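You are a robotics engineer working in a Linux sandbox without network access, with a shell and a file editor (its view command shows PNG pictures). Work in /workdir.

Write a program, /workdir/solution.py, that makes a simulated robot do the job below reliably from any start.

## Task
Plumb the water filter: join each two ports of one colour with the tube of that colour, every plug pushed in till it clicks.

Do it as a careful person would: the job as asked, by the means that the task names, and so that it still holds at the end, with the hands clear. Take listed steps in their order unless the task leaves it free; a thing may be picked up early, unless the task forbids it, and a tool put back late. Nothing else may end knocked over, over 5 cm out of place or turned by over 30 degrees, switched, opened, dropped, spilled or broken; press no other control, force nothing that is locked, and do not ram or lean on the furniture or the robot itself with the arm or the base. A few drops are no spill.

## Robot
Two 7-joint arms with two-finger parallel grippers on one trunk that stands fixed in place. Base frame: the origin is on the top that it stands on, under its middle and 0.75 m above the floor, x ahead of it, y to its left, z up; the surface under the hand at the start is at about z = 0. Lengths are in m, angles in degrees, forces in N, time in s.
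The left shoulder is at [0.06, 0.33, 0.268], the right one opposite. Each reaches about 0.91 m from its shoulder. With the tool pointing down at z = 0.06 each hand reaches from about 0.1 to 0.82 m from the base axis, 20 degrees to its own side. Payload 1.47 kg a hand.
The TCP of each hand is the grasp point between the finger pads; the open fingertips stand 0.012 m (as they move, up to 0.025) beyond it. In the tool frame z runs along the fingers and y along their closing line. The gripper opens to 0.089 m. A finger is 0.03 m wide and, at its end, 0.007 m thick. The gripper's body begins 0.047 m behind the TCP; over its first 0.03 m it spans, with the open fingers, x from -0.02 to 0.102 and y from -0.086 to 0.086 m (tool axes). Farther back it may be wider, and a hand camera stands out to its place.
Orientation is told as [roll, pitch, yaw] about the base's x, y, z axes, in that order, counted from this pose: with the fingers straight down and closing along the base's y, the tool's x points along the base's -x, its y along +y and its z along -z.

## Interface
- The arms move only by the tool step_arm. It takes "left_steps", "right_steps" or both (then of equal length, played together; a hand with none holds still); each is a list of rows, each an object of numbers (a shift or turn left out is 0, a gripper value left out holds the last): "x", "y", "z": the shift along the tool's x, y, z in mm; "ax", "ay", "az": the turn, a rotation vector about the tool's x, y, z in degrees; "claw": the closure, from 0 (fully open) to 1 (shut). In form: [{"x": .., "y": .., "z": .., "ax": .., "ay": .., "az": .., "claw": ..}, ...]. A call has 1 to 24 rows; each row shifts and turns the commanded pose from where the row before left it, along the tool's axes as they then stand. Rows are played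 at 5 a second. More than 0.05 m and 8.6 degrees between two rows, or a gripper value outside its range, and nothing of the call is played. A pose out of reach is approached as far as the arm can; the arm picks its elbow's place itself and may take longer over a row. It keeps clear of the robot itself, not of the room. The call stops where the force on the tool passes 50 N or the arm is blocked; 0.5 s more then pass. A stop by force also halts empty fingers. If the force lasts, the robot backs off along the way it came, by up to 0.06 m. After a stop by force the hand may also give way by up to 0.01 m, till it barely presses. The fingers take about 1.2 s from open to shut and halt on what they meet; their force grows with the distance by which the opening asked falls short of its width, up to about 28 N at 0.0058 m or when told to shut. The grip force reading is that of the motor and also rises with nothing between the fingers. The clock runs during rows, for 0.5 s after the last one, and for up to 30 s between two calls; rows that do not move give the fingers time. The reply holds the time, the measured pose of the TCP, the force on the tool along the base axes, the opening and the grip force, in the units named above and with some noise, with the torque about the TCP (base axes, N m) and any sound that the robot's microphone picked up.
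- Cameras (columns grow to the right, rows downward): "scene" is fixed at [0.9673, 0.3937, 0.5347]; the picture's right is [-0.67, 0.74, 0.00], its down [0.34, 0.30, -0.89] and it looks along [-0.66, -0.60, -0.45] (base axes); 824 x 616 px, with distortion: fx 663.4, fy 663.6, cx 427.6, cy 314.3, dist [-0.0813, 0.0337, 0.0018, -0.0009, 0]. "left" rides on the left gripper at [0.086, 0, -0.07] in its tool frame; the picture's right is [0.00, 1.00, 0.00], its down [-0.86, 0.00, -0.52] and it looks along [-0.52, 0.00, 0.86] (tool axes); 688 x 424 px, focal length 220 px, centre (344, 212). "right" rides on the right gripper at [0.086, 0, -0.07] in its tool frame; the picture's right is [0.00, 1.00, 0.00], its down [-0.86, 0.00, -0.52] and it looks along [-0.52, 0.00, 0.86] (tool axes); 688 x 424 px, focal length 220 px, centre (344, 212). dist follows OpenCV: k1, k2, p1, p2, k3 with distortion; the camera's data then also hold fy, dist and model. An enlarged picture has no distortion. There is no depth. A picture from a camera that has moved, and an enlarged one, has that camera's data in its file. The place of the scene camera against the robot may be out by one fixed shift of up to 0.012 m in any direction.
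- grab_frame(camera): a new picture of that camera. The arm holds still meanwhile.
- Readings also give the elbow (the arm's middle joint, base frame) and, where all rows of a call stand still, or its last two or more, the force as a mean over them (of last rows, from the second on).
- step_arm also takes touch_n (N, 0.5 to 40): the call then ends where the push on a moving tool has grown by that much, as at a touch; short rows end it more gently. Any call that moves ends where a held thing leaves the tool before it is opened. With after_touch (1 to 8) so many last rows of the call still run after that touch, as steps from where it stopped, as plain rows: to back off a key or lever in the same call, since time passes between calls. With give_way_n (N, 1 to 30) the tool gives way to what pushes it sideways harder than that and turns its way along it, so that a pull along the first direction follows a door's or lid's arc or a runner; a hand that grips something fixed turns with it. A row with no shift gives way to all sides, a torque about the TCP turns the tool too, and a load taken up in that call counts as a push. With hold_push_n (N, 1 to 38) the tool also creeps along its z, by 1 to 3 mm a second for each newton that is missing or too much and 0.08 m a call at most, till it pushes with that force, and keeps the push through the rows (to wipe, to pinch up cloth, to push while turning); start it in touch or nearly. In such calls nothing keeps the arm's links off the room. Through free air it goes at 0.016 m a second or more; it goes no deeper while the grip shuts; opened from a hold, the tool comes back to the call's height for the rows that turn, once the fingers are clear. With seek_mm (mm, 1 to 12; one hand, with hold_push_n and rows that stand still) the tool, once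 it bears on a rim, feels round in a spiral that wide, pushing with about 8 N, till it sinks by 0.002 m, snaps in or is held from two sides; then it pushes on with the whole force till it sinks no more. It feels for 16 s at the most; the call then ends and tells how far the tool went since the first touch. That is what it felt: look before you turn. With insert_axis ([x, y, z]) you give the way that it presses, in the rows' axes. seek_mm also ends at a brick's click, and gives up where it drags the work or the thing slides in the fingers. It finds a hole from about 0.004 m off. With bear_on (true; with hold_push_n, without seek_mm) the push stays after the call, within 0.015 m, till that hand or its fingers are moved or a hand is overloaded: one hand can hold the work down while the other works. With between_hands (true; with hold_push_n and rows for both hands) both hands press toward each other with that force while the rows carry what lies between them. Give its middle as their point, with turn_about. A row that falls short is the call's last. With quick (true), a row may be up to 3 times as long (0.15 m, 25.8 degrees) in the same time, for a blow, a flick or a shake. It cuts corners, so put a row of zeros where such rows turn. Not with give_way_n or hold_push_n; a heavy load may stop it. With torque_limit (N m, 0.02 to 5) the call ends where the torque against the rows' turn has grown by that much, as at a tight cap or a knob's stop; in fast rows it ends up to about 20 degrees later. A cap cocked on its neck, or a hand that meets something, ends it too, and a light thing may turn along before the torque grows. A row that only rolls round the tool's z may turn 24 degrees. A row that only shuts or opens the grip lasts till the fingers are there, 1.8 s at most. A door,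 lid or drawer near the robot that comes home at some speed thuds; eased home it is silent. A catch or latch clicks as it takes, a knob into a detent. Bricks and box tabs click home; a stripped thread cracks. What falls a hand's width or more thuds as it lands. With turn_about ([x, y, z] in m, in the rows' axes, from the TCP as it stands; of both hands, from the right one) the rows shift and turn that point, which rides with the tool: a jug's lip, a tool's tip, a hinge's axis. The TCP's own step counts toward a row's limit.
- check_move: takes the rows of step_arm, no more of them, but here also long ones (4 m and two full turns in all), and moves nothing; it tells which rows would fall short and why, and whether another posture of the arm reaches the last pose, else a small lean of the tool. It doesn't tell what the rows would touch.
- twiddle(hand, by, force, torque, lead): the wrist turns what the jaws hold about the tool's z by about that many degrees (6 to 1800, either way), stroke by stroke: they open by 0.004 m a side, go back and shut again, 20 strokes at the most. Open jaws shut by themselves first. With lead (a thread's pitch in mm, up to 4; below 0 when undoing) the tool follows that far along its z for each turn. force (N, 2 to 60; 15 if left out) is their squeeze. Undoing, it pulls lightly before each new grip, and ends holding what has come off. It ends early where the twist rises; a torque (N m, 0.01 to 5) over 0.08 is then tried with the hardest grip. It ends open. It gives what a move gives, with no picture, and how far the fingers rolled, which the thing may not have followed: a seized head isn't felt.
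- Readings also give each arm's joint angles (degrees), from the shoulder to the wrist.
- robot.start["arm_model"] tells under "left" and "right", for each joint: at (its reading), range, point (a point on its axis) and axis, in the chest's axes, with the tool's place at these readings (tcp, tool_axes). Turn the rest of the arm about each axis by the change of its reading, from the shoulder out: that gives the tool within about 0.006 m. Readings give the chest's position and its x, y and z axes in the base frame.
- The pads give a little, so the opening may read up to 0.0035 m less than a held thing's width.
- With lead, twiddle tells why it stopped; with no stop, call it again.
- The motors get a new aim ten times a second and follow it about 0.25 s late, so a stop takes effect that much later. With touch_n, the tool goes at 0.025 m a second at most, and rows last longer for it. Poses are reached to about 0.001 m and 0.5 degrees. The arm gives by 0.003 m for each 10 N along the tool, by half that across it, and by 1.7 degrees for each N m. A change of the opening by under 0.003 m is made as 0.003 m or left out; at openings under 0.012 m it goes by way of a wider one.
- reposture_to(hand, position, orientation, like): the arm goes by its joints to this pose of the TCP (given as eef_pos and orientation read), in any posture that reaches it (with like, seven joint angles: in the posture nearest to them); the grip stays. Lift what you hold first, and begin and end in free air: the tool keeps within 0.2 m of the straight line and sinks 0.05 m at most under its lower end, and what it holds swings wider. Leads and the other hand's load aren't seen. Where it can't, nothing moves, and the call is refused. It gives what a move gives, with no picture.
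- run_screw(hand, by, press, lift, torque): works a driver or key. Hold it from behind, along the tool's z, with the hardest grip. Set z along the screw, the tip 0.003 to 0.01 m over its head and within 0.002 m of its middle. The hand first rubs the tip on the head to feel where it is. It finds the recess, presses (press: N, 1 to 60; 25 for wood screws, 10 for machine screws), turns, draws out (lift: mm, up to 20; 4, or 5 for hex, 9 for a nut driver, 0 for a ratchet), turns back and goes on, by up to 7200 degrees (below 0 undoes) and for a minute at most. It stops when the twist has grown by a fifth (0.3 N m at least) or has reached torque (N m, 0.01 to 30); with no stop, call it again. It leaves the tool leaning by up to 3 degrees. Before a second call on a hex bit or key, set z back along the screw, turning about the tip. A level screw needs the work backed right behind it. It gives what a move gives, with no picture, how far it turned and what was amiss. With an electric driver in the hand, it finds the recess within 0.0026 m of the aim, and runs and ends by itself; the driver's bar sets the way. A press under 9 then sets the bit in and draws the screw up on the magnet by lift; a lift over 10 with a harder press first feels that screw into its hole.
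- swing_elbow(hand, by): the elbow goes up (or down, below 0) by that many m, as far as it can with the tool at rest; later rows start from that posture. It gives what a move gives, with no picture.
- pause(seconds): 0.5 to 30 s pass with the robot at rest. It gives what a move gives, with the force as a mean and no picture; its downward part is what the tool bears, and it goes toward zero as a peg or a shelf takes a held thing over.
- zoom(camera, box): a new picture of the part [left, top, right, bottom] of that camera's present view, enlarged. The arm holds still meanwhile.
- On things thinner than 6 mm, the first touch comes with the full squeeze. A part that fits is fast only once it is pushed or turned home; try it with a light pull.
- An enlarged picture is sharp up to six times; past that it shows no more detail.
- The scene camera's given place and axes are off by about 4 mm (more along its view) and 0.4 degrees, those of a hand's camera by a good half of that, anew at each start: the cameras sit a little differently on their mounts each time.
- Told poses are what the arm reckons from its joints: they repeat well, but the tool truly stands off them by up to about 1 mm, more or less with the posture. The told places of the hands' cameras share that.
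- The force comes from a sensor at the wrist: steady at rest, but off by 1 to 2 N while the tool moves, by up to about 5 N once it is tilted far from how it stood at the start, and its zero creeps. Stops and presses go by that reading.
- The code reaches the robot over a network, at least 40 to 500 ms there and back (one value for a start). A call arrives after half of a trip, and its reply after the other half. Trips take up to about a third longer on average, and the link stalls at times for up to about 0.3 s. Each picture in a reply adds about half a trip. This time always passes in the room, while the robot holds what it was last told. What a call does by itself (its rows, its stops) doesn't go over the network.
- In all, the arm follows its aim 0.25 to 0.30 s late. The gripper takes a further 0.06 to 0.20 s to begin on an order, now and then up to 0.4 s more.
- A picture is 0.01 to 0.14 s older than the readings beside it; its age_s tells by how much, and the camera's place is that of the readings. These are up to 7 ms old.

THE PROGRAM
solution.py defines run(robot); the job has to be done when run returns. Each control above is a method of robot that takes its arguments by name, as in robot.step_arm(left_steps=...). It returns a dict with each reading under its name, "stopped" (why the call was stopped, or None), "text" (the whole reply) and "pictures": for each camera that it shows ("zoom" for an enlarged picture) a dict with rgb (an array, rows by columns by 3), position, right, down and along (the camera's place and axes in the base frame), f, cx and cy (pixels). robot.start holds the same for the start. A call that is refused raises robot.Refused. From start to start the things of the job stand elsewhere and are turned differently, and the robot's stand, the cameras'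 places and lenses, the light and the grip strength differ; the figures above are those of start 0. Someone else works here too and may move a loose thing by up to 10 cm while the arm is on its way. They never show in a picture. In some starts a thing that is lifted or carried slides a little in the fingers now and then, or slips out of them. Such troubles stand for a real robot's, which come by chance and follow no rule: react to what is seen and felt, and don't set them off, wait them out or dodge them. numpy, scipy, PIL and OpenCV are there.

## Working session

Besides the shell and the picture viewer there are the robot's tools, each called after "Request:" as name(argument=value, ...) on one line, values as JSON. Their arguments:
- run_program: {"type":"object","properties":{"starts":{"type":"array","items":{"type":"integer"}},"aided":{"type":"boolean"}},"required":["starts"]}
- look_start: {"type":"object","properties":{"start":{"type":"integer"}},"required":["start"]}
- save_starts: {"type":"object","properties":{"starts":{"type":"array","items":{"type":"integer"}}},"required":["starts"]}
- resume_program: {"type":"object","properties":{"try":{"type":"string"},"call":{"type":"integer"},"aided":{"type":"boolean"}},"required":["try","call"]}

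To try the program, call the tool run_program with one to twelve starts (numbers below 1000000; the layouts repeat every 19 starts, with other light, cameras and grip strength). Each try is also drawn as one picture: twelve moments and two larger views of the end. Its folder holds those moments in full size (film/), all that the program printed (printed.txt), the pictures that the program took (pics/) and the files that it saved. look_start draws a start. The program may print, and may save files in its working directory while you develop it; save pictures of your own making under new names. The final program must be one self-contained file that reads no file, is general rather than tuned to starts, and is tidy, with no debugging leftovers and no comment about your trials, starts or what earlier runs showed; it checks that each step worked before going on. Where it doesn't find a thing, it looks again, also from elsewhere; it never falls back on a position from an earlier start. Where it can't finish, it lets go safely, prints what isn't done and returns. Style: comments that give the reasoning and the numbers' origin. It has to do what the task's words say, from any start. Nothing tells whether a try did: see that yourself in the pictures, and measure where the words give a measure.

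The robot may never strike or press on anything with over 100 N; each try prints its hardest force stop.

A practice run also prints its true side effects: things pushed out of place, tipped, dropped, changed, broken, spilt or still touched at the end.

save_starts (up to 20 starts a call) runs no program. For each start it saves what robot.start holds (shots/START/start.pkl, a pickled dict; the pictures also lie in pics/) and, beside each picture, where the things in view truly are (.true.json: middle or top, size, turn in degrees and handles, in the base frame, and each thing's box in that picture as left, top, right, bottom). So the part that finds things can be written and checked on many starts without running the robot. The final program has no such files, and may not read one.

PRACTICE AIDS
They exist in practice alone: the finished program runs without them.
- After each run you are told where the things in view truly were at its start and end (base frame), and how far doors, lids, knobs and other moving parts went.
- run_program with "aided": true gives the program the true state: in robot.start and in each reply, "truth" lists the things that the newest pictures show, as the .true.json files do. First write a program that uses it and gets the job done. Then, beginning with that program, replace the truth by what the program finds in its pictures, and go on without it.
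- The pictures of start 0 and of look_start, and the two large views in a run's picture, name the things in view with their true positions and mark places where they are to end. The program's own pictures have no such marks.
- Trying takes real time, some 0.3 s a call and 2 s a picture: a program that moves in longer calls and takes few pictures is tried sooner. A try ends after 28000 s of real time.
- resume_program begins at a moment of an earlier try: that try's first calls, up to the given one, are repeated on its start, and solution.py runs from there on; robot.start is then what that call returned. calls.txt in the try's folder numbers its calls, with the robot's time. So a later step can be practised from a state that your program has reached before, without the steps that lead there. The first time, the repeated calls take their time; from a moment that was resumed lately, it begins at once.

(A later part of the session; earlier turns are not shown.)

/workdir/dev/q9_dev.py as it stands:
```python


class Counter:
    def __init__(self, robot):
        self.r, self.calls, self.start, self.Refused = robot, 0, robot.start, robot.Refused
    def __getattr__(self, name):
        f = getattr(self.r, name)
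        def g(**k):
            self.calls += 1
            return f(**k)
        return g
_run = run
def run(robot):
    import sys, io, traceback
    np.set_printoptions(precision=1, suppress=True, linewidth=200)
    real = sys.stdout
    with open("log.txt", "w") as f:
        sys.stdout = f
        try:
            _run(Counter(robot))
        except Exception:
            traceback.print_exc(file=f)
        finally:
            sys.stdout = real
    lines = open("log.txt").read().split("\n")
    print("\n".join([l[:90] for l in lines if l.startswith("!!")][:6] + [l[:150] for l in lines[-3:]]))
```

```bash
cd /workdir; ls; ls dev runs; cat dev/build.sh; cat dev/q1_see.py
```

```text
__pycache__
dev
pics
runs
shots
solution.py
start0
dev:
base0.py
build.sh
c1.py
c2.py
d1.py
d2.py
e1.py
e2.py
e3.py
e4.py
e5.py
g1.py
g2.py
geo.py
mont.py
p1_core.py
p2_arm.py
q1_see.py
q2_arm.py
q3_job.py
q9_dev.py
t1.py
t2.py
t3.py
t4.py
t5.py
v1.py

runs:
002_start1
003_start5
004_start5
005_start5
006_start5
007_start5
008_start0
008_start12
008_start4
008_start8
009_start0
009_start1
009_start10
009_start11
009_start13
009_start14
009_start16
009_start17
009_start18
009_start2
009_start6
009_start7
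010_start14
010_start2
010_start5
011_start14
011_start2
011_start5
012_start14
012_start3
013_start14
013_start2
013_start5
cd /workdir/dev; cat q1_see.py q2_arm.py q3_job.py q9_dev.py > ../solution.py; python3 -m py_compile ../solution.py
import numpy as np
import cv2
from scipy.optimize import least_squares, linear_sum_assignment
from scipy.spatial.transform import Rotation

UP = np.array([0.0, 0.0, 1.0])
PORTS = 12
PORT_PITCH = 0.058
PORT_Z = 0.041
DISC_R = 0.017
FULL_GAP = 0.0889
WOOD = np.array([0.425, 0.333, 0.242], np.float32)
HUES = {"red": (-22, 8.5), "orange": (8.5, 28.5), "yellow": (28.5, 70), "green": (85, 175), "blue": (203, 243),
        "purple": (250, 310)}
COLOURS = list(HUES)
WHITE = len(COLOURS)
STEM, STEM_R = 0.015, 0.00315
BODY, BODY_R = 0.028, 0.007
COLLAR, COLLAR_R = 0.006, 0.0045
TUBE_R = 0.0028
REST_Z = 0.0068


def heading(angle):
    """Level unit vector, `angle` degrees from the base's x."""
    angle = np.radians(angle)
    return np.stack([np.cos(angle), np.sin(angle), np.zeros_like(angle)], -1)


def angle_of(v):
    return float(np.degrees(np.arctan2(v[1], v[0])))


def wrap(angle):
    return (angle + 180.0) % 360.0 - 180.0


def ramp(x, low, high):
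    return np.clip((x - low) / (high - low), 0, 1)


def tool_axes(angle, lean):
    """Fingers down, the camera's side towards `angle`, the wrist leaning that way by `lean`."""
    return Rotation.from_euler("yz", [lean, angle], degrees=True).as_matrix() @ np.diag([1.0, -1.0, -1.0])


def saturation(rgb):
    top = rgb.max(-1)
    return (top - rgb.min(-1)) / (top + 12.0)


def wood_balance(rgb):
    pixels = cv2.blur(rgb, (5, 5))[::5, ::5].reshape(-1, 3).astype(np.float32)
    red, green, blue = pixels.T
    brown = pixels[(red > 30) & (red > 1.1 * green) & (green > 1.15 * blue)]
    return WOOD / np.median(brown / brown.sum(1, keepdims=True), 0) if len(brown) > 200 else np.ones(3, np.float32)


class View:
    def __init__(self, picture, fix=np.zeros(6), balance=None):
        self.picture = picture
        self.rgb = np.asarray(picture["rgb"])
        self.told = np.array([picture["right"], picture["down"], picture["along"]], float).T
        self.focal = np.array([picture["f"], picture.get("fy", picture["f"])], float)
        self.centre = np.array([picture["cx"], picture["cy"]], float) - 0.5
        self.dist = np.array(picture["dist"], float) if "dist" in picture else None
        self.balance = wood_balance(self.rgb) if balance is None else balance
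        self.correct(fix)
        self.labels = self.classify()

    def correct(self, fix):
        self.origin = np.array(self.picture["position"], float) + self.told @ fix[:3]
        self.axes = self.told @ Rotation.from_rotvec(fix[3:]).as_matrix()

    def classify(self):
        rgb = cv2.GaussianBlur(self.rgb.astype(np.float32), (0, 0), 0.8) * self.balance
        sat = saturation(rgb)
        hue = (cv2.cvtColor(rgb / 255, cv2.COLOR_RGB2HSV)[..., 0] + 35) % 360 - 35
        hue -= ramp(sat, 0.45, 0.65) * (rgb.max(-1) - 140) / 30
        tint = (hue - 28.5) * sat
        vivid = ramp(sat, 0.22, 0.34) * ramp(rgb.max(-1), 10, 20) * (ramp(tint, -3.3, -5.5) + ramp(tint, 3.5, 6))
        layers = [vivid * ramp(hue, low - 2, low + 2) * ramp(hue, high + 2, high - 2) for low, high in HUES.values()]
        palest = rgb.min(-1)
        window = 2 * int(0.015 * self.focal[0] / self.origin[2]) + 3
        around = cv2.medianBlur(np.clip(palest, 0, 255).astype(np.uint8), min(window, 255))
        layers.append(ramp(palest / (around + 8.0), 1.1, 1.4) * ramp(sat, 0.4, 0.28))
        return np.stack(layers).astype(np.float32)

    def project(self, points):
        local = (np.asarray(points) - self.origin) @ self.axes
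        xy = local[..., :2] / np.maximum(local[..., 2:], 1e-3)
        if self.dist is not None:
            k1, k2, p1, p2, _ = self.dist
            xy = np.clip(xy, -1.2, 1.2)
            x, y = xy[..., 0], xy[..., 1]
            r2 = x * x + y * y
            gain = 1 + k1 * r2 + k2 * r2 * r2
            xy = np.stack([x * gain + 2 * p1 * x * y + p2 * (r2 + 2 * x * x),
                           y * gain + 2 * p2 * x * y + p1 * (r2 + 2 * y * y)], -1)
        return xy * self.focal + self.centre

    def rays(self, pixels):
        xy = (np.asarray(pixels, float) - self.centre) / self.focal
        return np.concatenate([xy, np.ones_like(xy[..., :1])], -1) @ self.axes.T

    def on_plane(self, pixels, point, normal):
        rays = self.rays(pixels)
        return self.origin + rays * (((point - self.origin) @ normal) / (rays @ normal))[..., None]

    def sample(self, points, image=None):
        """Colours at a 2-D array of 3-D points; black outside the picture."""
        px = self.project(points).astype(np.float32)
        image = self.rgb.astype(np.float32) if image is None else image
        return cv2.remap(image, px[..., 0], px[..., 1], cv2.INTER_LINEAR)


class Plan:
    """The labels of a view, laid out on a level plane."""

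    def __init__(self, views, height, low, high, cell=0.001):
        self.low, self.cell, self.height = np.array(low[:2]), cell, height
        x, y = np.meshgrid(np.arange(low[0], high[0], cell), np.arange(low[1], high[1], cell), indexing="ij")
        self.points = np.stack([x, y, np.full_like(x, height)], -1)
        self.layers = 0
        for view in views:
            px = view.project(self.points).astype(np.float32)
            self.layers += np.stack([cv2.remap(layer, px, None, cv2.INTER_LINEAR) for layer in view.labels]) / len(views)

    def at(self, layer, points):
        cells = np.rint((points[..., :2] - self.low) / self.cell).astype(int)
        cells = np.clip(cells, 0, np.array(layer.shape) - 1)
        return layer[cells[..., 0], cells[..., 1]]


class Plug:
    def __init__(self, colour, middle, angle, pitch=0.0, score=0.0):
        self.colour, self.middle, self.angle, self.pitch, self.score = colour, np.array(middle), angle, pitch, score

    @property
    def back(self):
        return heading(self.angle) * np.cos(np.radians(self.pitch)) + UP * np.sin(np.radians(self.pitch))

    @property
    def tip(self):
        return self.middle - self.back * (BODY / 2 + STEM)


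def spots(along, across):
    return np.array([(a, b) for a in along for b in across]) / 1000


def find_plugs(plan, colour):
    paint, white = plan.layers[colour], plan.layers[WHITE]
    thick = cv2.GaussianBlur(paint, (0, 0), 0.004 / plan.cell)
    middles = plan.points[::2, ::2][thick[::2, ::2] > 0.5]
    if not len(middles):
        return []
    paint, white = (cv2.GaussianBlur(layer, (0, 0), 1.0) for layer in (paint, white))
    angles = np.arange(-180, 180, 5.0)

    def mean(layer, offsets):
        offsets = offsets[:, :1, None] * heading(angles) + offsets[:, 1:, None] * heading(angles + 90)
        return sum(plan.at(layer, middles[:, None] + offset) for offset in offsets) / len(offsets)

    body = mean(paint, spots((-12, -6, 0, 6, 12), (-5, 0, 5)))
    beside = mean(paint, np.r_[spots((-10, 0, 10), (-11, 11)), spots((-19, 25), (-6.5, 6.5))])
    tube = mean(paint, spots((19, 26, 33), (0,)))
    stem = mean(white, spots((-19, -22, -25), (0,))) - mean(white, np.r_[spots((-22,), (-7, 7)), spots((-35,), (0,))])
    score = 0.55 * body - 0.2 * beside + 0.15 * tube + 0.3 * np.maximum(stem, 0)
    plugs = []
    while len(plugs) < 4 and score.max() > 0.5:
        index, turn = np.unravel_index(score.argmax(), score.shape)
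        plug = Plug(colour, middles[index], angles[turn], score=float(score.max()))
        plugs.append(plug)
        tips = middles[:, None] - heading(angles) * (BODY / 2 + STEM / 2)
        score[np.linalg.norm(tips - plug.middle + plug.back * (BODY / 2 + STEM / 2), axis=-1) < 0.009] = 0
        offset = middles - plug.middle
        score[(np.abs(offset @ plug.back) < 0.024) & (np.abs(offset @ heading(plug.angle + 90)) < 0.006)] = 0
    return plugs


def coverage(view, plug, part, pixels, soft):
    start, end, radius = part
    side = heading(plug.angle + 90)
    ring = radius * heading(np.arange(0.0, 360, 22.5))[:, :2] @ np.array([side, np.cross(plug.back, side)])
    corners = view.project(np.concatenate([plug.middle + plug.back * station + ring for station in (start, end)]))
    hull = corners[cv2.convexHull(corners.astype(np.float32), returnPoints=False)[:, 0]]
    edges = np.roll(hull, -1, 0) - hull
    normals = edges[:, ::-1] * [1, -1] / np.linalg.norm(edges, axis=1, keepdims=True)
    return ramp(((hull * normals).sum(1) - pixels @ normals.T).min(1), -soft, soft)


PARTS = ((-BODY / 2 - STEM, -BODY / 2, STEM_R), (-BODY / 2, BODY / 2, BODY_R),
         (BODY / 2, BODY / 2 + COLLAR, COLLAR_R), (BODY / 2, BODY / 2 + 0.03, TUBE_R))


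def fit_plug(views, guess, prior):
    def build(p):
        return Plug(guess.colour, guess.middle + p[:3] / 1000, guess.angle + p[3], guess.pitch + p[4])

    def residuals(p):
        plug, parts = build(p), [np.ravel(prior(build(p)))]
        for view, pixels, soft, paint, white, weight in samples:
            stem, *rest = (coverage(view, plug, part, pixels, soft) for part in PARTS)
            painted = np.max(rest, 0)
            parts += [(painted - paint) * weight, (stem * (1 - painted) - white) * weight]
        return np.concatenate(parts)

    p = np.zeros(5)
    for blur in (0.002, 0.001, 0.0005):
        plug, samples = build(p), []
        for view in views:
            scale = view.focal[0] / ((plug.middle - view.origin) @ view.axes[:, 2])
            reach = np.arange(-0.045, 0.045, blur) * scale
            pixels = (view.project(plug.middle) + np.stack(np.meshgrid(reach, reach), -1)).reshape(-1, 2)
            near = np.max([coverage(view, plug, part, pixels, 4 * blur * scale) for part in PARTS[:3]], 0) > 0
            pixels = pixels[near & (pixels > 0).all(1) & (pixels < np.array(view.rgb.shape[1::-1]) - 1).all(1)]
            column, row = np.rint(pixels).astype(int).T
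            paint, white = view.labels[guess.colour], view.labels[WHITE]
            known = 1 - np.clip(view.labels[:WHITE].sum(0) - paint, 0, 1)
            paint, white, known = (cv2.GaussianBlur(layer, (0, 0), blur * scale * 0.7)[row, column]
                                   for layer in (paint, white, known))
            samples.append((view, np.rint(pixels), 1.3 * blur * scale, paint, white, known * blur / 0.001))
        p = least_squares(residuals, p, diff_step=None, x_scale=[1, 1, 1, 3, 3], ftol=1e-3, xtol=1e-3, max_nfev=25).x
    plug = build(p)
    matches = []
    for view, pixels, soft, paint, white, weight in samples:
        stem, body = (coverage(view, plug, part, pixels, soft) for part in PARTS[:2])
        matches.append([body @ paint / (body.sum() + 1), (stem * (1 - body)) @ white / (stem @ (1 - body) + 1)])
    plug.seen = np.min(matches, 0)
    return plug


def find_tip(view, plug):
    """Shift of the stem's tip, across the line of sight, from where `plug` has it; and how well it matched."""
    depth = (plug.tip - view.origin) @ view.axes[:, 2]
    scale = view.focal[0] / depth
    half, search = int(0.008 * scale), int(0.009 * scale)
    centre = np.rint(view.project(plug.tip)).astype(int)
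    steps = np.arange(-half, half + 1)
    pixels = (centre + np.stack(np.meshgrid(steps, steps), -1)).reshape(-1, 2)
    band = coverage(view, plug, PARTS[0], pixels, 0.0016 * scale)
    front = (pixels - centre) @ (view.project(plug.tip) - view.project(plug.middle)) > 0
    inside, outside = (band > 0.5) & (band < 1) & front, (band < 0.5) & (band > 0) & front
    kernel = (inside / inside.sum() - outside / outside.sum()).reshape(len(steps), -1).astype(np.float32)
    thin = cv2.getStructuringElement(cv2.MORPH_ELLIPSE, (int(0.002 * scale) | 1,) * 2)
    white = cv2.morphologyEx(view.labels[WHITE], cv2.MORPH_OPEN, thin)
    patch = cv2.getRectSubPix(white, (2 * (half + search) + 1,) * 2, tuple(map(float, centre)))
    _, match, _, corner = cv2.minMaxLoc(cv2.matchTemplate(patch, kernel, cv2.TM_CCORR))
    return view.axes[:, :2] @ (np.array(corner) - search) / scale, match


class Filter:
    def __init__(self, x, y, angle, z=PORT_Z):
        self.middle, self.angle = np.array([x, y, z]), angle
        self.out, self.along = heading(angle), heading(angle + 90)

    def port(self, index):
        return self.middle + (np.asarray(index)[..., None] - (PORTS - 1) / 2) * PORT_PITCH * self.along

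    def place(self, out, along, z):
        return (self.middle + out * self.out + along * self.along) * [1, 1, 0] + z * UP

    def local(self, point):
        return (point - self.middle) @ self.out, (point - self.middle) @ self.along


def match_filter(views, colours=None):
    plans = [Plan([view], PORT_Z, (0.0, -0.8), (0.7, 0.8), 0.002) for view in views]
    layers = np.max([plan.layers[:WHITE] for plan in plans], 0)
    layers = np.array([cv2.GaussianBlur(layer, (0, 0), 3) for layer in layers])
    anything = layers.sum(0)
    middles = plans[0].points[75:250:2, 225:575:2]
    best = 0.0, None
    for angle in np.arange(-30, 30.1, 1.0):
        row = Filter(0, 0, angle)
        score = sum(plans[0].at(anything if colours is None else layers[colours[i]], middles + row.port(i))
                    - 0.5 * plans[0].at(anything, middles + row.port(i + 0.5)) for i in range(PORTS)) / PORTS
        if score.max() > best[0]:
            best = score.max(), Filter(*middles[np.unravel_index(score.argmax(), score.shape)][:2], angle)
    match_filter.score = best[0]
    return best[1] if best[0] > 0.3 else None


def disc_colours(view, unit):
    ring = 0.011 * heading(np.arange(0.0, 360, 30))[:, :2] @ np.array([unit.along, UP])
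    points = unit.port(np.arange(PORTS))[:, None] + ring
    return np.array([view.sample(points, layer).mean(1) for layer in view.labels[:WHITE]]).T


def read_colours(views, unit):
    votes = sum(disc_colours(view, unit) for view in views)
    _, slots = linear_sum_assignment(-np.repeat(votes, 2, axis=1))
    read_colours.v = votes[np.arange(PORTS), slots // 2]
    return slots // 2


def disc_centre(view, guess, along):
    """Pixel of the centre of the disc that lies within 20 mm of `guess` on the face, else None."""
    cell, half = 0.0005, 90
    steps = np.arange(-half, half + 1) * cell
    patch = view.sample(guess + steps[None, :, None] * along + steps[:, None, None] * UP)
    sat = cv2.GaussianBlur(saturation(patch), (0, 0), 1.0)
    radius = DISC_R / cell
    r = np.hypot(*np.mgrid[-44:45, -44:45])
    inside, outside = (r > radius - 9) & (r < radius - 2), (r > radius + 2) & (r < radius + 9)
    kernel = (inside / inside.sum() - outside / outside.sum()).astype(np.float32)
    response = cv2.matchTemplate(sat, kernel, cv2.TM_CCORR)
    _, contrast, _, corner = cv2.minMaxLoc(response)
    if contrast < 0.15:
        return None
    centre = np.array(corner) + 44.0
    turn = np.linspace(0, 2 * np.pi, 72, endpoint=False)
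    spokes = np.stack([np.cos(turn), np.sin(turn)], -1)
    radii = radius + np.arange(-8, 8.01, 0.25)
    grid = (centre + spokes[:, None] * radii[:, None]).astype(np.float32)
    colours = cv2.remap(patch, grid[..., 0], grid[..., 1], cv2.INTER_LINEAR)
    inner, outer = colours[:, :10].mean(1), colours[:, -10:].mean(1)
    clear = (saturation(inner) - saturation(outer) > 0.6 * contrast) & (outer.min(-1) > 1.5 * inner.min(-1) + 8)
    if clear.sum() < 30:
        return None
    step = outer - inner
    share = np.einsum("srk,sk->sr", colours - inner[:, None], step) / ((step ** 2).sum(-1)[:, None] + 1e-6)
    edge = radii[0] + 0.25 * (np.clip(1 - share, 0, 1).sum(1) - 0.5)
    terms = np.c_[spokes, np.ones(len(spokes))][clear]
    fit = least_squares(lambda p: terms @ p - edge[clear], [0, 0, radius], loss="cauchy", f_scale=0.4)
    good = np.abs(fit.fun) < 1.0
    if good.sum() < 30 or np.linalg.norm(spokes[clear][good].mean(0)) > 0.55 or abs(fit.x[2] - radius) > 3:
        return None
    shift = (centre + fit.x[:2] - half) * cell
    return view.project(guess + shift[0] * along + shift[1] * UP)


def see_ports(view, unit, colours):
    """{port index: pixel} of the discs that this view shows clearly, in their own colours."""
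    seen = {}
    shares = disc_colours(view, unit)
    for index in range(PORTS):
        place = unit.port(index)
        ray = view.origin - place
        if shares[index, colours[index]] > 0.25 and ray @ unit.out > 0.35 * np.linalg.norm(ray):
            pixel = disc_centre(view, place, unit.along)
            if pixel is not None:
                seen[index] = pixel
    return seen


def disc_errors(view, unit, seen):
    """How far, in mm across the line of sight, each seen disc is from where `unit` has it."""
    places = unit.port(list(seen))
    depth = (places - view.origin) @ view.axes[:, 2]
    return ((view.project(places) - list(seen.values())) / view.focal * depth[:, None]).ravel() * 1000
```

```bash
cd /workdir; cat dev/q2_arm.py; cat dev/q9_dev.py
```

```text
class Blocked(Exception):
    """A move ended short of its goal."""


class Arm:
    def __init__(self, rig, name):
        self.rig, self.robot, self.state, self.name = rig, rig.robot, rig.state, name
        robot = rig.robot
        self.side = 1 if name == "left" else -1
        model = robot.start["arm_model"][name]
        self.shoulder = np.array(model["point"][0], float) + robot.start["chest position"]
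        self.fix, self.balance = np.zeros(6), None
        self.angle = self.bearing(self.position) + np.sign(model["axis"][6][2]) * self.read("joint angles")[6]
        self.adopt_measured_pose()

    def read(self, key):
        return np.array(self.state[f"{self.name}_{key}"], float)

    @property
    def position(self):
        return self.read("eef_pos")

    @property
    def axes(self):
        turn = Rotation.from_euler("xyz", self.read("orientation"), degrees=True)
        return turn.as_matrix() @ np.diag([-1.0, 1.0, -1.0])

    def bearing(self, point):
        return angle_of(point - self.shoulder)

    def adopt_measured_pose(self):
        self.aim, self.aim_axes = self.position, self.axes
        self.angle += wrap(angle_of(self.aim_axes[:, 0]) - self.angle)
        self.lean = float(np.degrees(np.arcsin(-self.aim_axes[2, 0])))

    def rows(self, path, step=0.048, turn=8.0):
        """Rows that take the commanded pose through the waypoints (position, angle, lean)."""
        rows, last, point, axes = [], np.r_[self.aim, self.angle, self.lean], self.aim, self.aim_axes
        for waypoint in path:
            goal = np.hstack(waypoint)
            count = np.ceil(max(np.linalg.norm((goal - last)[:3]) / step, np.linalg.norm((goal - last)[3:]) / turn))
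            for pose in np.linspace(last, goal, max(int(count), 1) + 1)[1:]:
                shift = axes.T @ (pose[:3] - point) * 1000
                spin = Rotation.from_matrix(axes.T @ tool_axes(*pose[3:])).as_rotvec(degrees=True)
                rows.append(dict(zip(("x", "y", "z", "ax", "ay", "az"), map(float, [*shift, *spin]))))
                point, axes = pose[:3], tool_axes(*pose[3:])
            last = goal
        return rows

    def plan(self, path, step=0.048):
        rows = self.rows(path, step)
        self.aim, self.angle, self.lean = path[-1]
        self.aim_axes = tool_axes(self.angle, self.lean)
        return rows

    def reaches(self, *path):
        reply = self.robot.check_move(**{f"{self.name}_steps": self.rows(path, 0.2, 45.0)})
        return "short" not in reply["text"]

    @property
    def force(self):
        return self.read("mean force" if f"{self.name}_mean force" in self.state else "ft_force")

    def move(self, *path, step=0.048):
        self.rig.move({self: path}, step)

    def shifted(self, shift):
        return self.aim + shift, self.angle, self.lean

    def feel(self, shift, step, force):
        """A guarded straight move; True if it ended at a touch."""
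        return not self.rig.play({self: self.plan([self.shifted(shift)], step)}, touch_n=force)

    def lean_on(self, shift):
        """A small step while in contact; gives the force on the tool once it stands still."""
        if not self.rig.play({self: self.plan([self.shifted(shift)]) + [{}, {}]}):
            raise Blocked(self.state["stopped"])
        return self.force

    def grip(self, gap):
        self.rig.play({self: [{"claw": float(1 - gap / FULL_GAP)}]})

    def look(self, box=None):
        if box is None:
            reply = self.robot.grab_frame(camera=self.name)
        else:
            reply = self.robot.zoom(camera=self.name, box=list(box))
        return View(next(iter(reply["pictures"].values())), self.fix, self.balance)


class Rig:
    """Both arms and their latest readings."""

    def __init__(self, robot):
        self.robot, self.state = robot, dict(robot.start)
        self.arms = [Arm(self, name) for name in ("left", "right")]

    def play(self, rows, **options):
        """Plays each arm's rows, 24 to a call; False if a call was stopped."""
        count = max(map(len, rows.values()))
        for first in range(0, count, 24):
            steps = {f"{arm.name}_steps": (own + [{}] * count)[first:min(first + 24, count)] for arm, own in rows.items()}
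            reply = self.robot.step_arm(**steps, **options)
            self.state.clear()
            self.state.update(reply)
            if reply["stopped"]:
                if "changed by" not in reply["stopped"]: log("   STOP", reply["stopped"])
                for arm in self.arms:
                    arm.adopt_measured_pose()
                return False
        return True

    def move(self, paths, step=0.048):
        for _ in range(3):
            if not self.play({arm: arm.plan(path, step) + [{}] for arm, path in paths.items()}):
                if "left the tool" in self.state["stopped"] and all(arm.read("finger_gap") > 0.018 for arm in paths):
                    continue
                raise Blocked(self.state["stopped"])
            short = [arm for arm in paths if np.linalg.norm(arm.position - arm.aim) > 0.006]
            if not short:
                return
            log("   short", [(arm.name, np.round((arm.position - arm.aim) * 1000), arm.force) for arm in short])
            if any(np.linalg.norm(arm.force) > 6 for arm in short):
                raise Blocked("something is in the way")
            self.play({arm: [{}, {}] for arm in short})
            for arm in short:
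                if np.linalg.norm(arm.position - arm.aim) > 0.006:
                    arm.adopt_measured_pose()
            paths = {arm: paths[arm][-1:] for arm in short}
        raise Blocked("the pose is out of reach")


class Counter:
    def __init__(self, robot):
        self.r, self.calls, self.start, self.Refused = robot, 0, robot.start, robot.Refused
    def __getattr__(self, name):
        f = getattr(self.r, name)
        def g(**k):
            self.calls += 1
            return f(**k)
        return g
_run = run
def run(robot):
    import sys, io, traceback
    np.set_printoptions(precision=1, suppress=True, linewidth=200)
    real = sys.stdout
    with open("log.txt", "w") as f:
        sys.stdout = f
        try:
            _run(Counter(robot))
        except Exception:
            traceback.print_exc(file=f)
        finally:
            sys.stdout = real
    lines = open("log.txt").read().split("\n")
    print("\n".join([l[:90] for l in lines if l.startswith("!!")][:6] + [l[:150] for l in lines[-3:]]))
```

```bash
cd /workdir; cat dev/q3_job.py
```

```text
OPEN_GAP = 0.022
FINGERTIP = 0.0245
GRIP_BACK = 0.005
LEAN = 4.0
CARRY_Z = 0.125
WIDE_BOX, CLOSE_BOX, HELD_BOX = (120, 5, 568, 281), (229, 130, 459, 272), (272, 215, 416, 304)
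HAND = np.array([(x, side * y, z) for side in (-1, 1) for x, y, z in (
    (-0.015, 0.02, 0.025), (0.015, 0.02, 0.025), (-0.02, 0.035, -0.02), (0.02, 0.035, -0.02), (-0.02, 0.065, -0.047),
    (0.102, 0.065, -0.047), (-0.04, 0.065, -0.1), (0.04, 0.065, -0.1), (-0.04, 0.03, -0.083), (0.12, 0.03, -0.08))])


class Retry(Exception):
    """A step did not work; the job goes on with a new survey."""


def log(*a):
    print(*[np.round(x, 1) if isinstance(x, (np.ndarray, float, np.floating)) else x for x in a], flush=True)


class Job:
    def __init__(self, robot):
        self.robot, self.rig = robot, Rig(robot)
        self.arms, self.state = self.rig.arms, self.rig.state
        self.filter, self.colours = None, None
        self.joined = set()
        self.failures = []

    def other(self, arm):
        return self.arms[arm is self.arms[0]]

    def lookout(self, arm):
        return self.filter.place(0.12, arm.side * 0.25, 0.29), self.filter.angle, -10.0

    def parking(self, arm):
        return np.array([0.38, arm.side * 0.52, 0.33]), 0.0, 0.0

    def prepare(self):
        scene = View(self.robot.start["pictures"]["scene"])
        self.filter = match_filter([scene])
        self.rig.move({arm: [self.lookout(arm)] for arm in self.arms})
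        views = [arm.look(WIDE_BOX) for arm in self.arms]
        for arm, view in zip(self.arms, views):
            arm.balance = view.balance
        self.colours = read_colours(views + [scene], self.filter)
        self.filter = match_filter(views, self.colours)
        log("".join(COLOURS[c][0] for c in self.colours))
        for arm in self.arms:
            self.calibrate(arm)
            arm.grip(OPEN_GAP)

    def calibrate(self, arm):
        unit = self.filter
        middle = np.clip(arm.side * 0.12, *(arm.shoulder[1] - unit.middle[1] + np.array([-0.25, 0.25])))
        sights = []
        for out, along, z, turn, lean in ((0.2, 0, 0.2, 0, 22), (0.13, -0.08, 0.1, -35, 15), (0.13, 0.08, 0.1, 35, 15),
                                          (0.06, 0, 0.095, 0, 10)):
            pose = unit.place(out, middle + along, z), unit.angle + turn, lean
            self.rig.move({arm: [pose], self.other(arm): [self.parking(self.other(arm))]})
            view = arm.look()
            seen = see_ports(view, unit, self.colours)
            if seen:
                sights.append((view, seen))

        def residuals(p):
            errors = [p[4:7] / 0.01, p[7:] / 0.017, [(p[3] - PORT_Z) / 0.003]]
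            for view, seen in sights:
                view.correct(p[4:])
                errors.append(disc_errors(view, Filter(*p[:4]), seen))
            return np.concatenate(errors)

        fit = least_squares(residuals, [*unit.middle[:2], unit.angle, PORT_Z, *np.zeros(6)], loss="soft_l1",
                            f_scale=0.5, x_scale=[0.001, 0.001, 0.1] + [0.001] * 7)
        self.filter, arm.fix = Filter(*fit.x[:4]), fit.x[4:]
        print(arm.name, "fix", np.round(arm.fix, 5).tolist(), "bal", np.round(arm.balance.astype(float), 3).tolist())
        log("cal", [len(s) for _, s in sights], "rms um", fit.fun[7:].std() * 1000, self.filter.middle * 1000, self.filter.angle)
        arm.move(arm.shifted(UP * 0.1))

    def locate_filter(self, views):
        for search in (False, True):
            unit = match_filter(views, self.colours) if search else self.filter
            if unit is None:
                break
            sights = [(view, seen) for view in views if (seen := see_ports(view, unit, self.colours))]
            if sum(len(seen) for _, seen in sights) < 2:
                continue

            def residuals(p):
                return np.concatenate([disc_errors(view, Filter(*p), seen) for view, seen in sights]
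                                      + [[(p[3] - PORT_Z) / 0.003, (p[2] - unit.angle) / 3]])

            fit = least_squares(residuals, [*unit.middle[:2], unit.angle, PORT_Z], loss="soft_l1", f_scale=0.5,
                                x_scale=[0.001, 0.001, 0.1, 0.001])
            self.filter = Filter(*fit.x)
            log("   filter", self.filter.middle * 1000, round(self.filter.angle, 2), [list(s) for _, s in sights], "rms um", int(fit.fun[:-2].std() * 1000), "searched" * search)
            return True
        log("   filter not seen")
        return False

    def survey(self):
        self.rig.move({arm: [self.lookout(arm)] for arm in self.arms})
        views = [arm.look(WIDE_BOX) for arm in self.arms]
        self.locate_filter(views)
        found = []
        for view in views:
            plan = Plan([view], REST_Z, view.origin - [0.3, 0.45, 0], view.origin + [0.2, 0.45, 0])
            out, along = self.filter.local(plan.points)
            plan.layers[:, (out < 0.003) & (np.abs(along) < 0.37)] = 0
            for colour in {self.colours[port] for port in range(PORTS) if port not in self.joined}:
                for plug in find_plugs(plan, colour):
                    plug.clutter = clutter(plan, plug)
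                    plug.score -= 0.1 * abs(plug.middle[1] - view.origin[1])
                    found.append(plug)
        plugs = []
        for plug in sorted(found, key=lambda p: -p.score):
            mates = [p for p in plugs if p.colour == plug.colour]
            if plug.score > 0.62 and len(mates) < len(self.open_ports(plug.colour)) and all(
                    np.linalg.norm(plug.tip - p.tip) > 0.012 for p in mates):
                plugs.append(plug)
        log(f"t={self.state['clock']:.0f} survey", " | ".join(self.tell(p) + f" c{p.clutter:.2f}" for p in sorted(plugs, key=lambda p: p.middle[1])))
        return plugs

    def tell(self, p):
        d, s = self.filter.local(p.middle)
        return f"{COLOURS[p.colour][0]} d{d*1000:.0f} s{s*1000:.0f} a{wrap(p.angle - self.filter.angle):.0f} q{p.score:.2f}"

    def open_ports(self, colour):
        return [port for port in range(PORTS) if self.colours[port] == colour and port not in self.joined]

    def port_for(self, plug, plugs):
        ports = self.open_ports(plug.colour)
        mate = next((p for p in plugs if p.colour == plug.colour and p is not plug), None)
        if len(ports) == 1 or mate is None:
            return min(ports, key=lambda port: np.linalg.norm(self.filter.port(port) - plug.middle))
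        apart = plug.middle - mate.middle + 0.08 * (plug.back - mate.back)
        return ports[int(np.cross(plug.back + mate.back + 0.2 * self.filter.out, apart)[2] > 0)]

    def hand_is_clear(self, position, angle, lean):
        points = position + HAND @ tool_axes(angle, lean).T
        out, along = self.filter.local(points)
        low = ((out < 0.004) & (points[:, 2] < 0.086)) | ((out < -0.026) & (points[:, 2] < 0.24))
        return not (low & (np.abs(along) < 0.39)).any()

    def grasp_pose(self, plug, angle, lean):
        axes = tool_axes(angle, lean)
        return plug.middle + plug.back * GRIP_BACK - axes[:, 2] * (FINGERTIP - 0.006), angle, lean

    def close_looks(self, plug, angle):
        above = plug.middle * [1, 1, 0] + heading(angle) * 0.012 + UP * 0.1
        return [(above + heading(angle + 90) * side, angle, 8.0) for side in (-0.022, 0.022)]

    def approach(self, arm, plug):
        """(angle, lean) with which this arm can take the plug, or None."""
        bearing = arm.bearing(plug.middle)
        if np.linalg.norm((plug.middle - arm.shoulder)[:2]) > 0.74:
            return None
        for lean in (LEAN, -10.0):
            for skew in (0, 15, -15, 30, -30, 45, -45):
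                angle = bearing + wrap(plug.angle + skew - bearing)
                looks, grasp = self.close_looks(plug, angle), self.grasp_pose(plug, angle, lean)
                if abs(angle - bearing) < 160 and all(self.hand_is_clear(*pose) for pose in looks + [grasp]):
                    if arm.reaches(*looks, grasp):
                        return angle, lean
                    break
        return None

    def port_pose(self, port):
        return self.filter.port(port) + self.filter.out * 0.05 + UP * 0.02, self.filter.angle, LEAN

    def serves(self, arm, port):
        along = self.filter.local(self.filter.port(port))[1]
        return arm.side * along > -0.18 and np.linalg.norm((self.port_pose(port)[0] - arm.shoulder)[:2]) < 0.6

    def choose(self, plugs):
        options = []
        for plug in plugs:
            port = self.port_for(plug, plugs)
            cost = 3 * plug.clutter + 2 * (1 - plug.score) + np.linalg.norm(self.filter.port(port) - plug.middle)
            cost -= 0.8 * (len(self.open_ports(plug.colour)) == 1)
            cost += 0.6 * sum(p.colour == plug.colour and np.linalg.norm(p.middle - plug.middle) < 0.02 for p in self.failures)
            for arm in self.arms:
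                far = np.linalg.norm((plug.middle - arm.shoulder)[:2]) + np.linalg.norm((self.filter.port(port) - arm.shoulder)[:2])
                options.append((cost + 0.2 * far + 0.7 * (not self.serves(arm, port)), plug, port, arm))
        for _, plug, port, arm in sorted(options, key=lambda option: option[0]):
            way = self.approach(arm, plug)
            if way:
                return plug, port, arm, way
        return None

    def inspect(self, arm, plug, angle):
        views = []
        for pose in self.close_looks(plug, angle):
            self.rig.move({arm: [pose], self.other(arm): [self.parking(self.other(arm))]})
            views.append(arm.look(CLOSE_BOX))
        best = None
        for height in np.arange(REST_Z, 0.05, 0.006):
            plan = Plan(views, height, plug.middle - 0.07, plug.middle + 0.07)
            for other in find_plugs(plan, plug.colour):
                other.score -= 4 * np.linalg.norm((other.tip - plug.tip)[:2]) + abs(wrap(other.angle - plug.angle)) / 300
                if best is None or other.score > best.score:
                    best = other
        if best is None or best.score < 0.45:
            raise Retry("the plug is no longer where it was seen")
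        fitted = fit_plug(views, best, lambda p: [p.pitch / 15])
        fitted.score = best.score
        log("   close", self.tell(fitted), "z", fitted.middle[2] * 1000, "pitch", fitted.pitch, "seen", fitted.seen * 100)
        return fitted

    def pick(self, arm, plug, angle, lean):
        seen = self.inspect(arm, plug, angle)
        angle += wrap(seen.angle - plug.angle)
        for tilt in np.linspace(np.clip(-seen.pitch, -20, 15), 0, 5):
            pose = self.grasp_pose(seen, angle, lean + tilt)
            if self.hand_is_clear(*pose):
                break
        arm.move((pose[0] + UP * 0.05, *pose[1:]), (pose[0] + UP * 0.02, *pose[1:]))
        touched = arm.feel(-UP * (0.02 if seen.middle[2] > 0.01 else 0.022), 0.003, 3.0)
        log("   down", touched, (arm.position - pose[0]) * 1000, "z", arm.position[2] * 1000, arm.read("ft_force"))
        arm.grip(0.0)
        gap = float(arm.read("finger_gap"))
        middle, back = arm.axes.T @ (seen.middle - arm.position), arm.axes.T @ seen.back
        self.held = seen.colour, middle * [1, 0, 1], back * [1, 0, 1] / np.linalg.norm(back[[0, 2]])
        log("   gap", gap * 1000, "held", middle * 1000, arm.read("ft_force"))
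        arm.move((arm.aim * [1, 1, 0] + UP * CARRY_Z, arm.angle, arm.lean), step=0.025)
        return 0.011 < float(arm.read("finger_gap")) < 0.0162

    def held_plug(self, arm):
        colour, middle, back = self.held
        back = arm.axes @ back
        return Plug(colour, arm.position + arm.axes @ middle, angle_of(back), np.degrees(np.arcsin(back[2])))

    def measure_held(self, arm, on_face=False):
        view, plug = arm.look(HELD_BOX), self.held_plug(arm)
        shift, match = find_tip(view, plug)
        if match < 0.4:
            log("   tip match", match * 100)
            raise Retry("the plug is not seen between the fingers")
        if on_face:
            shift = view.on_plane(view.project(plug.tip + shift), self.filter.middle, self.filter.out) - plug.tip
        self.held = plug.colour, self.held[1] + arm.axes.T @ shift, self.held[2]
        log("   in hand", self.held[1] * 1000, "tip moved", shift * 1000, "match", int(match * 100), "gap", arm.read("finger_gap") * 1000)

    def facing(self, port, distance):
        """The hand's pose that has the held plug square to the port, its tip `distance` from the face."""
        _, middle, back = self.held
        lean = float(np.clip(np.degrees(np.arctan2(-back[2], back[0])), 0, 30))
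        angle = self.filter.angle + np.degrees(np.arcsin(back[1]))
        tip = middle - back * (BODY / 2 + STEM)
        return self.filter.port(port) + self.filter.out * distance - tool_axes(angle, lean) @ tip, angle, lean

    def steady(self, arm, port):
        along = self.filter.local(self.filter.port(port))[1]
        spot = self.filter.place(-0.02, np.clip(along - 0.25 * np.sign(along), -0.06, 0.03), 0.125)
        arm.move((spot + UP * 0.18 + self.filter.out * 0.04, self.filter.angle, 0.0), (spot, self.filter.angle, 0.0))
        rest = arm.force[2]
        if not arm.feel(-UP * 0.03, 0.003, 3.0):
            raise Retry("the filter's top was not felt")
        force = arm.force[2] - rest
        for _ in range(5):
            if force > 18:
                break
            force = arm.lean_on(-UP * min((22 - force) / 4000, 0.004))[2] - rest
        log("   steady z", arm.position[2] * 1000, "force", force)

    def push(self, arm, port):
        """Pushes the stem in step by step. True at the click; False if the tip stands on the face."""
        out = self.filter.out
        arm.move(self.facing(port, 0.002))
        rest = arm.lean_on(0 * out)
        trace = []
        for _ in range(30):
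            depth = -self.filter.local(self.held_plug(arm).tip)[0]
            force = arm.lean_on(-out * 0.002) - rest
            depth = -self.filter.local(self.held_plug(arm).tip)[0]
            clicked = "snap" in self.state["text"] or "click" in self.state["text"]
            trace.append(f"{depth*1000:.1f}:{force @ out:.0f}")
            missed = force @ out > 8 and depth < 0.005
            if clicked or missed or force @ out > 32 or depth > STEM + 0.006:
                break
        log("   push", " ".join(trace), "click" * clicked, "side", force, "holder", self.other(arm).force[2])
        if missed:
            arm.lean_on(out * 0.002)
            return False
        pull = arm.lean_on(out * ((arm.position - arm.aim) @ out + 0.003)) - rest
        log("   pull", pull)
        if not clicked and pull @ out > -3:
            raise Retry("the plug did not click")
        arm.lean_on(-out * 0.002)
        return True

    def insert(self, arm, port):
        position, angle, lean = self.facing(port, 0.012)
        arm.move((position * [1, 1, 0] + UP * CARRY_Z, angle, lean), step=0.03)
        log("   carried", arm.read("ft_force"), arm.read("finger_gap") * 1000)
        if abs(self.filter.local(self.filter.port(port))[1]) > 0.18:
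            self.steady(self.other(arm), port)
        self.locate_filter([arm.look()])
        position, angle, lean = self.facing(port, 0.008)
        arm.move((position * [1, 1, 0] + UP * CARRY_Z, angle, lean), (position, angle, lean), step=0.02)
        self.locate_filter([arm.look()])
        self.measure_held(arm)
        for _ in range(4):
            if self.push(arm, port):
                self.joined.add(port)
                arm.grip(OPEN_GAP)
                return
            self.measure_held(arm, on_face=True)
            arm.move(arm.shifted(self.filter.out * 0.006))
        raise Retry("the stem did not find the bore")

    def lay_down(self, arm, port):
        along = self.filter.local(self.filter.port(port))[1]
        spot = self.filter.place(0.13, np.clip(along, -0.1, 0.1), 0.0)
        arm.move((spot + UP * CARRY_Z, self.filter.angle, LEAN), (spot + UP * 0.06, self.filter.angle, LEAN), step=0.03)
        arm.feel(-UP * 0.03, 0.004, 3.0)
        arm.grip(OPEN_GAP)

    def withdraw(self):
        for arm in self.arms:
            if arm.read("finger_gap") < OPEN_GAP - 0.004:
                arm.grip(OPEN_GAP)
            if arm.aim[2] < 0.2:
                out = max(0.06 - self.filter.local(arm.aim)[0], 0)
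                arm.move(arm.shifted(UP * 0.05), (arm.aim * [1, 1, 0] + self.filter.out * out + UP * 0.22, arm.angle, arm.lean), step=0.035)

    def plumb(self):
        self.prepare()
        for _ in range(20):
            plugs = self.survey()
            if len(self.joined) == PORTS:
                break
            choice = self.choose(plugs)
            if choice is None:
                log("no choice")
                break
            plug, port, arm, (angle, lean) = choice
            log(">>", self.tell(plug), "port", port, arm.name, "skew", wrap(angle - plug.angle), "lean", lean, "call", self.robot.calls)
            try:
                good = self.pick(arm, plug, angle, lean)
                if good and lean == LEAN and self.serves(arm, port):
                    self.insert(arm, port)
                elif arm.read("finger_gap") > 0.004:
                    self.lay_down(arm, port)
            except (Retry, Blocked) as trouble:
                log("!!", trouble)
                self.failures.append(plug)
            self.withdraw()
            self.robot.grab_frame(camera="scene") if 0 else None
        log("joined", sorted(self.joined))


def clutter(plan, plug):
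    offsets = spots(range(-11, 22, 3), (-19, -16, -13, -10.5, 10.5, 13, 16, 19))
    points = plug.middle + offsets[:, :1] * plug.back + offsets[:, 1:] * heading(plug.angle + 90)
    return float(np.mean([plan.at(layer, points) for layer in plan.layers[:WHITE]], 1).sum())


def run(robot):
    Job(robot).plumb()
```

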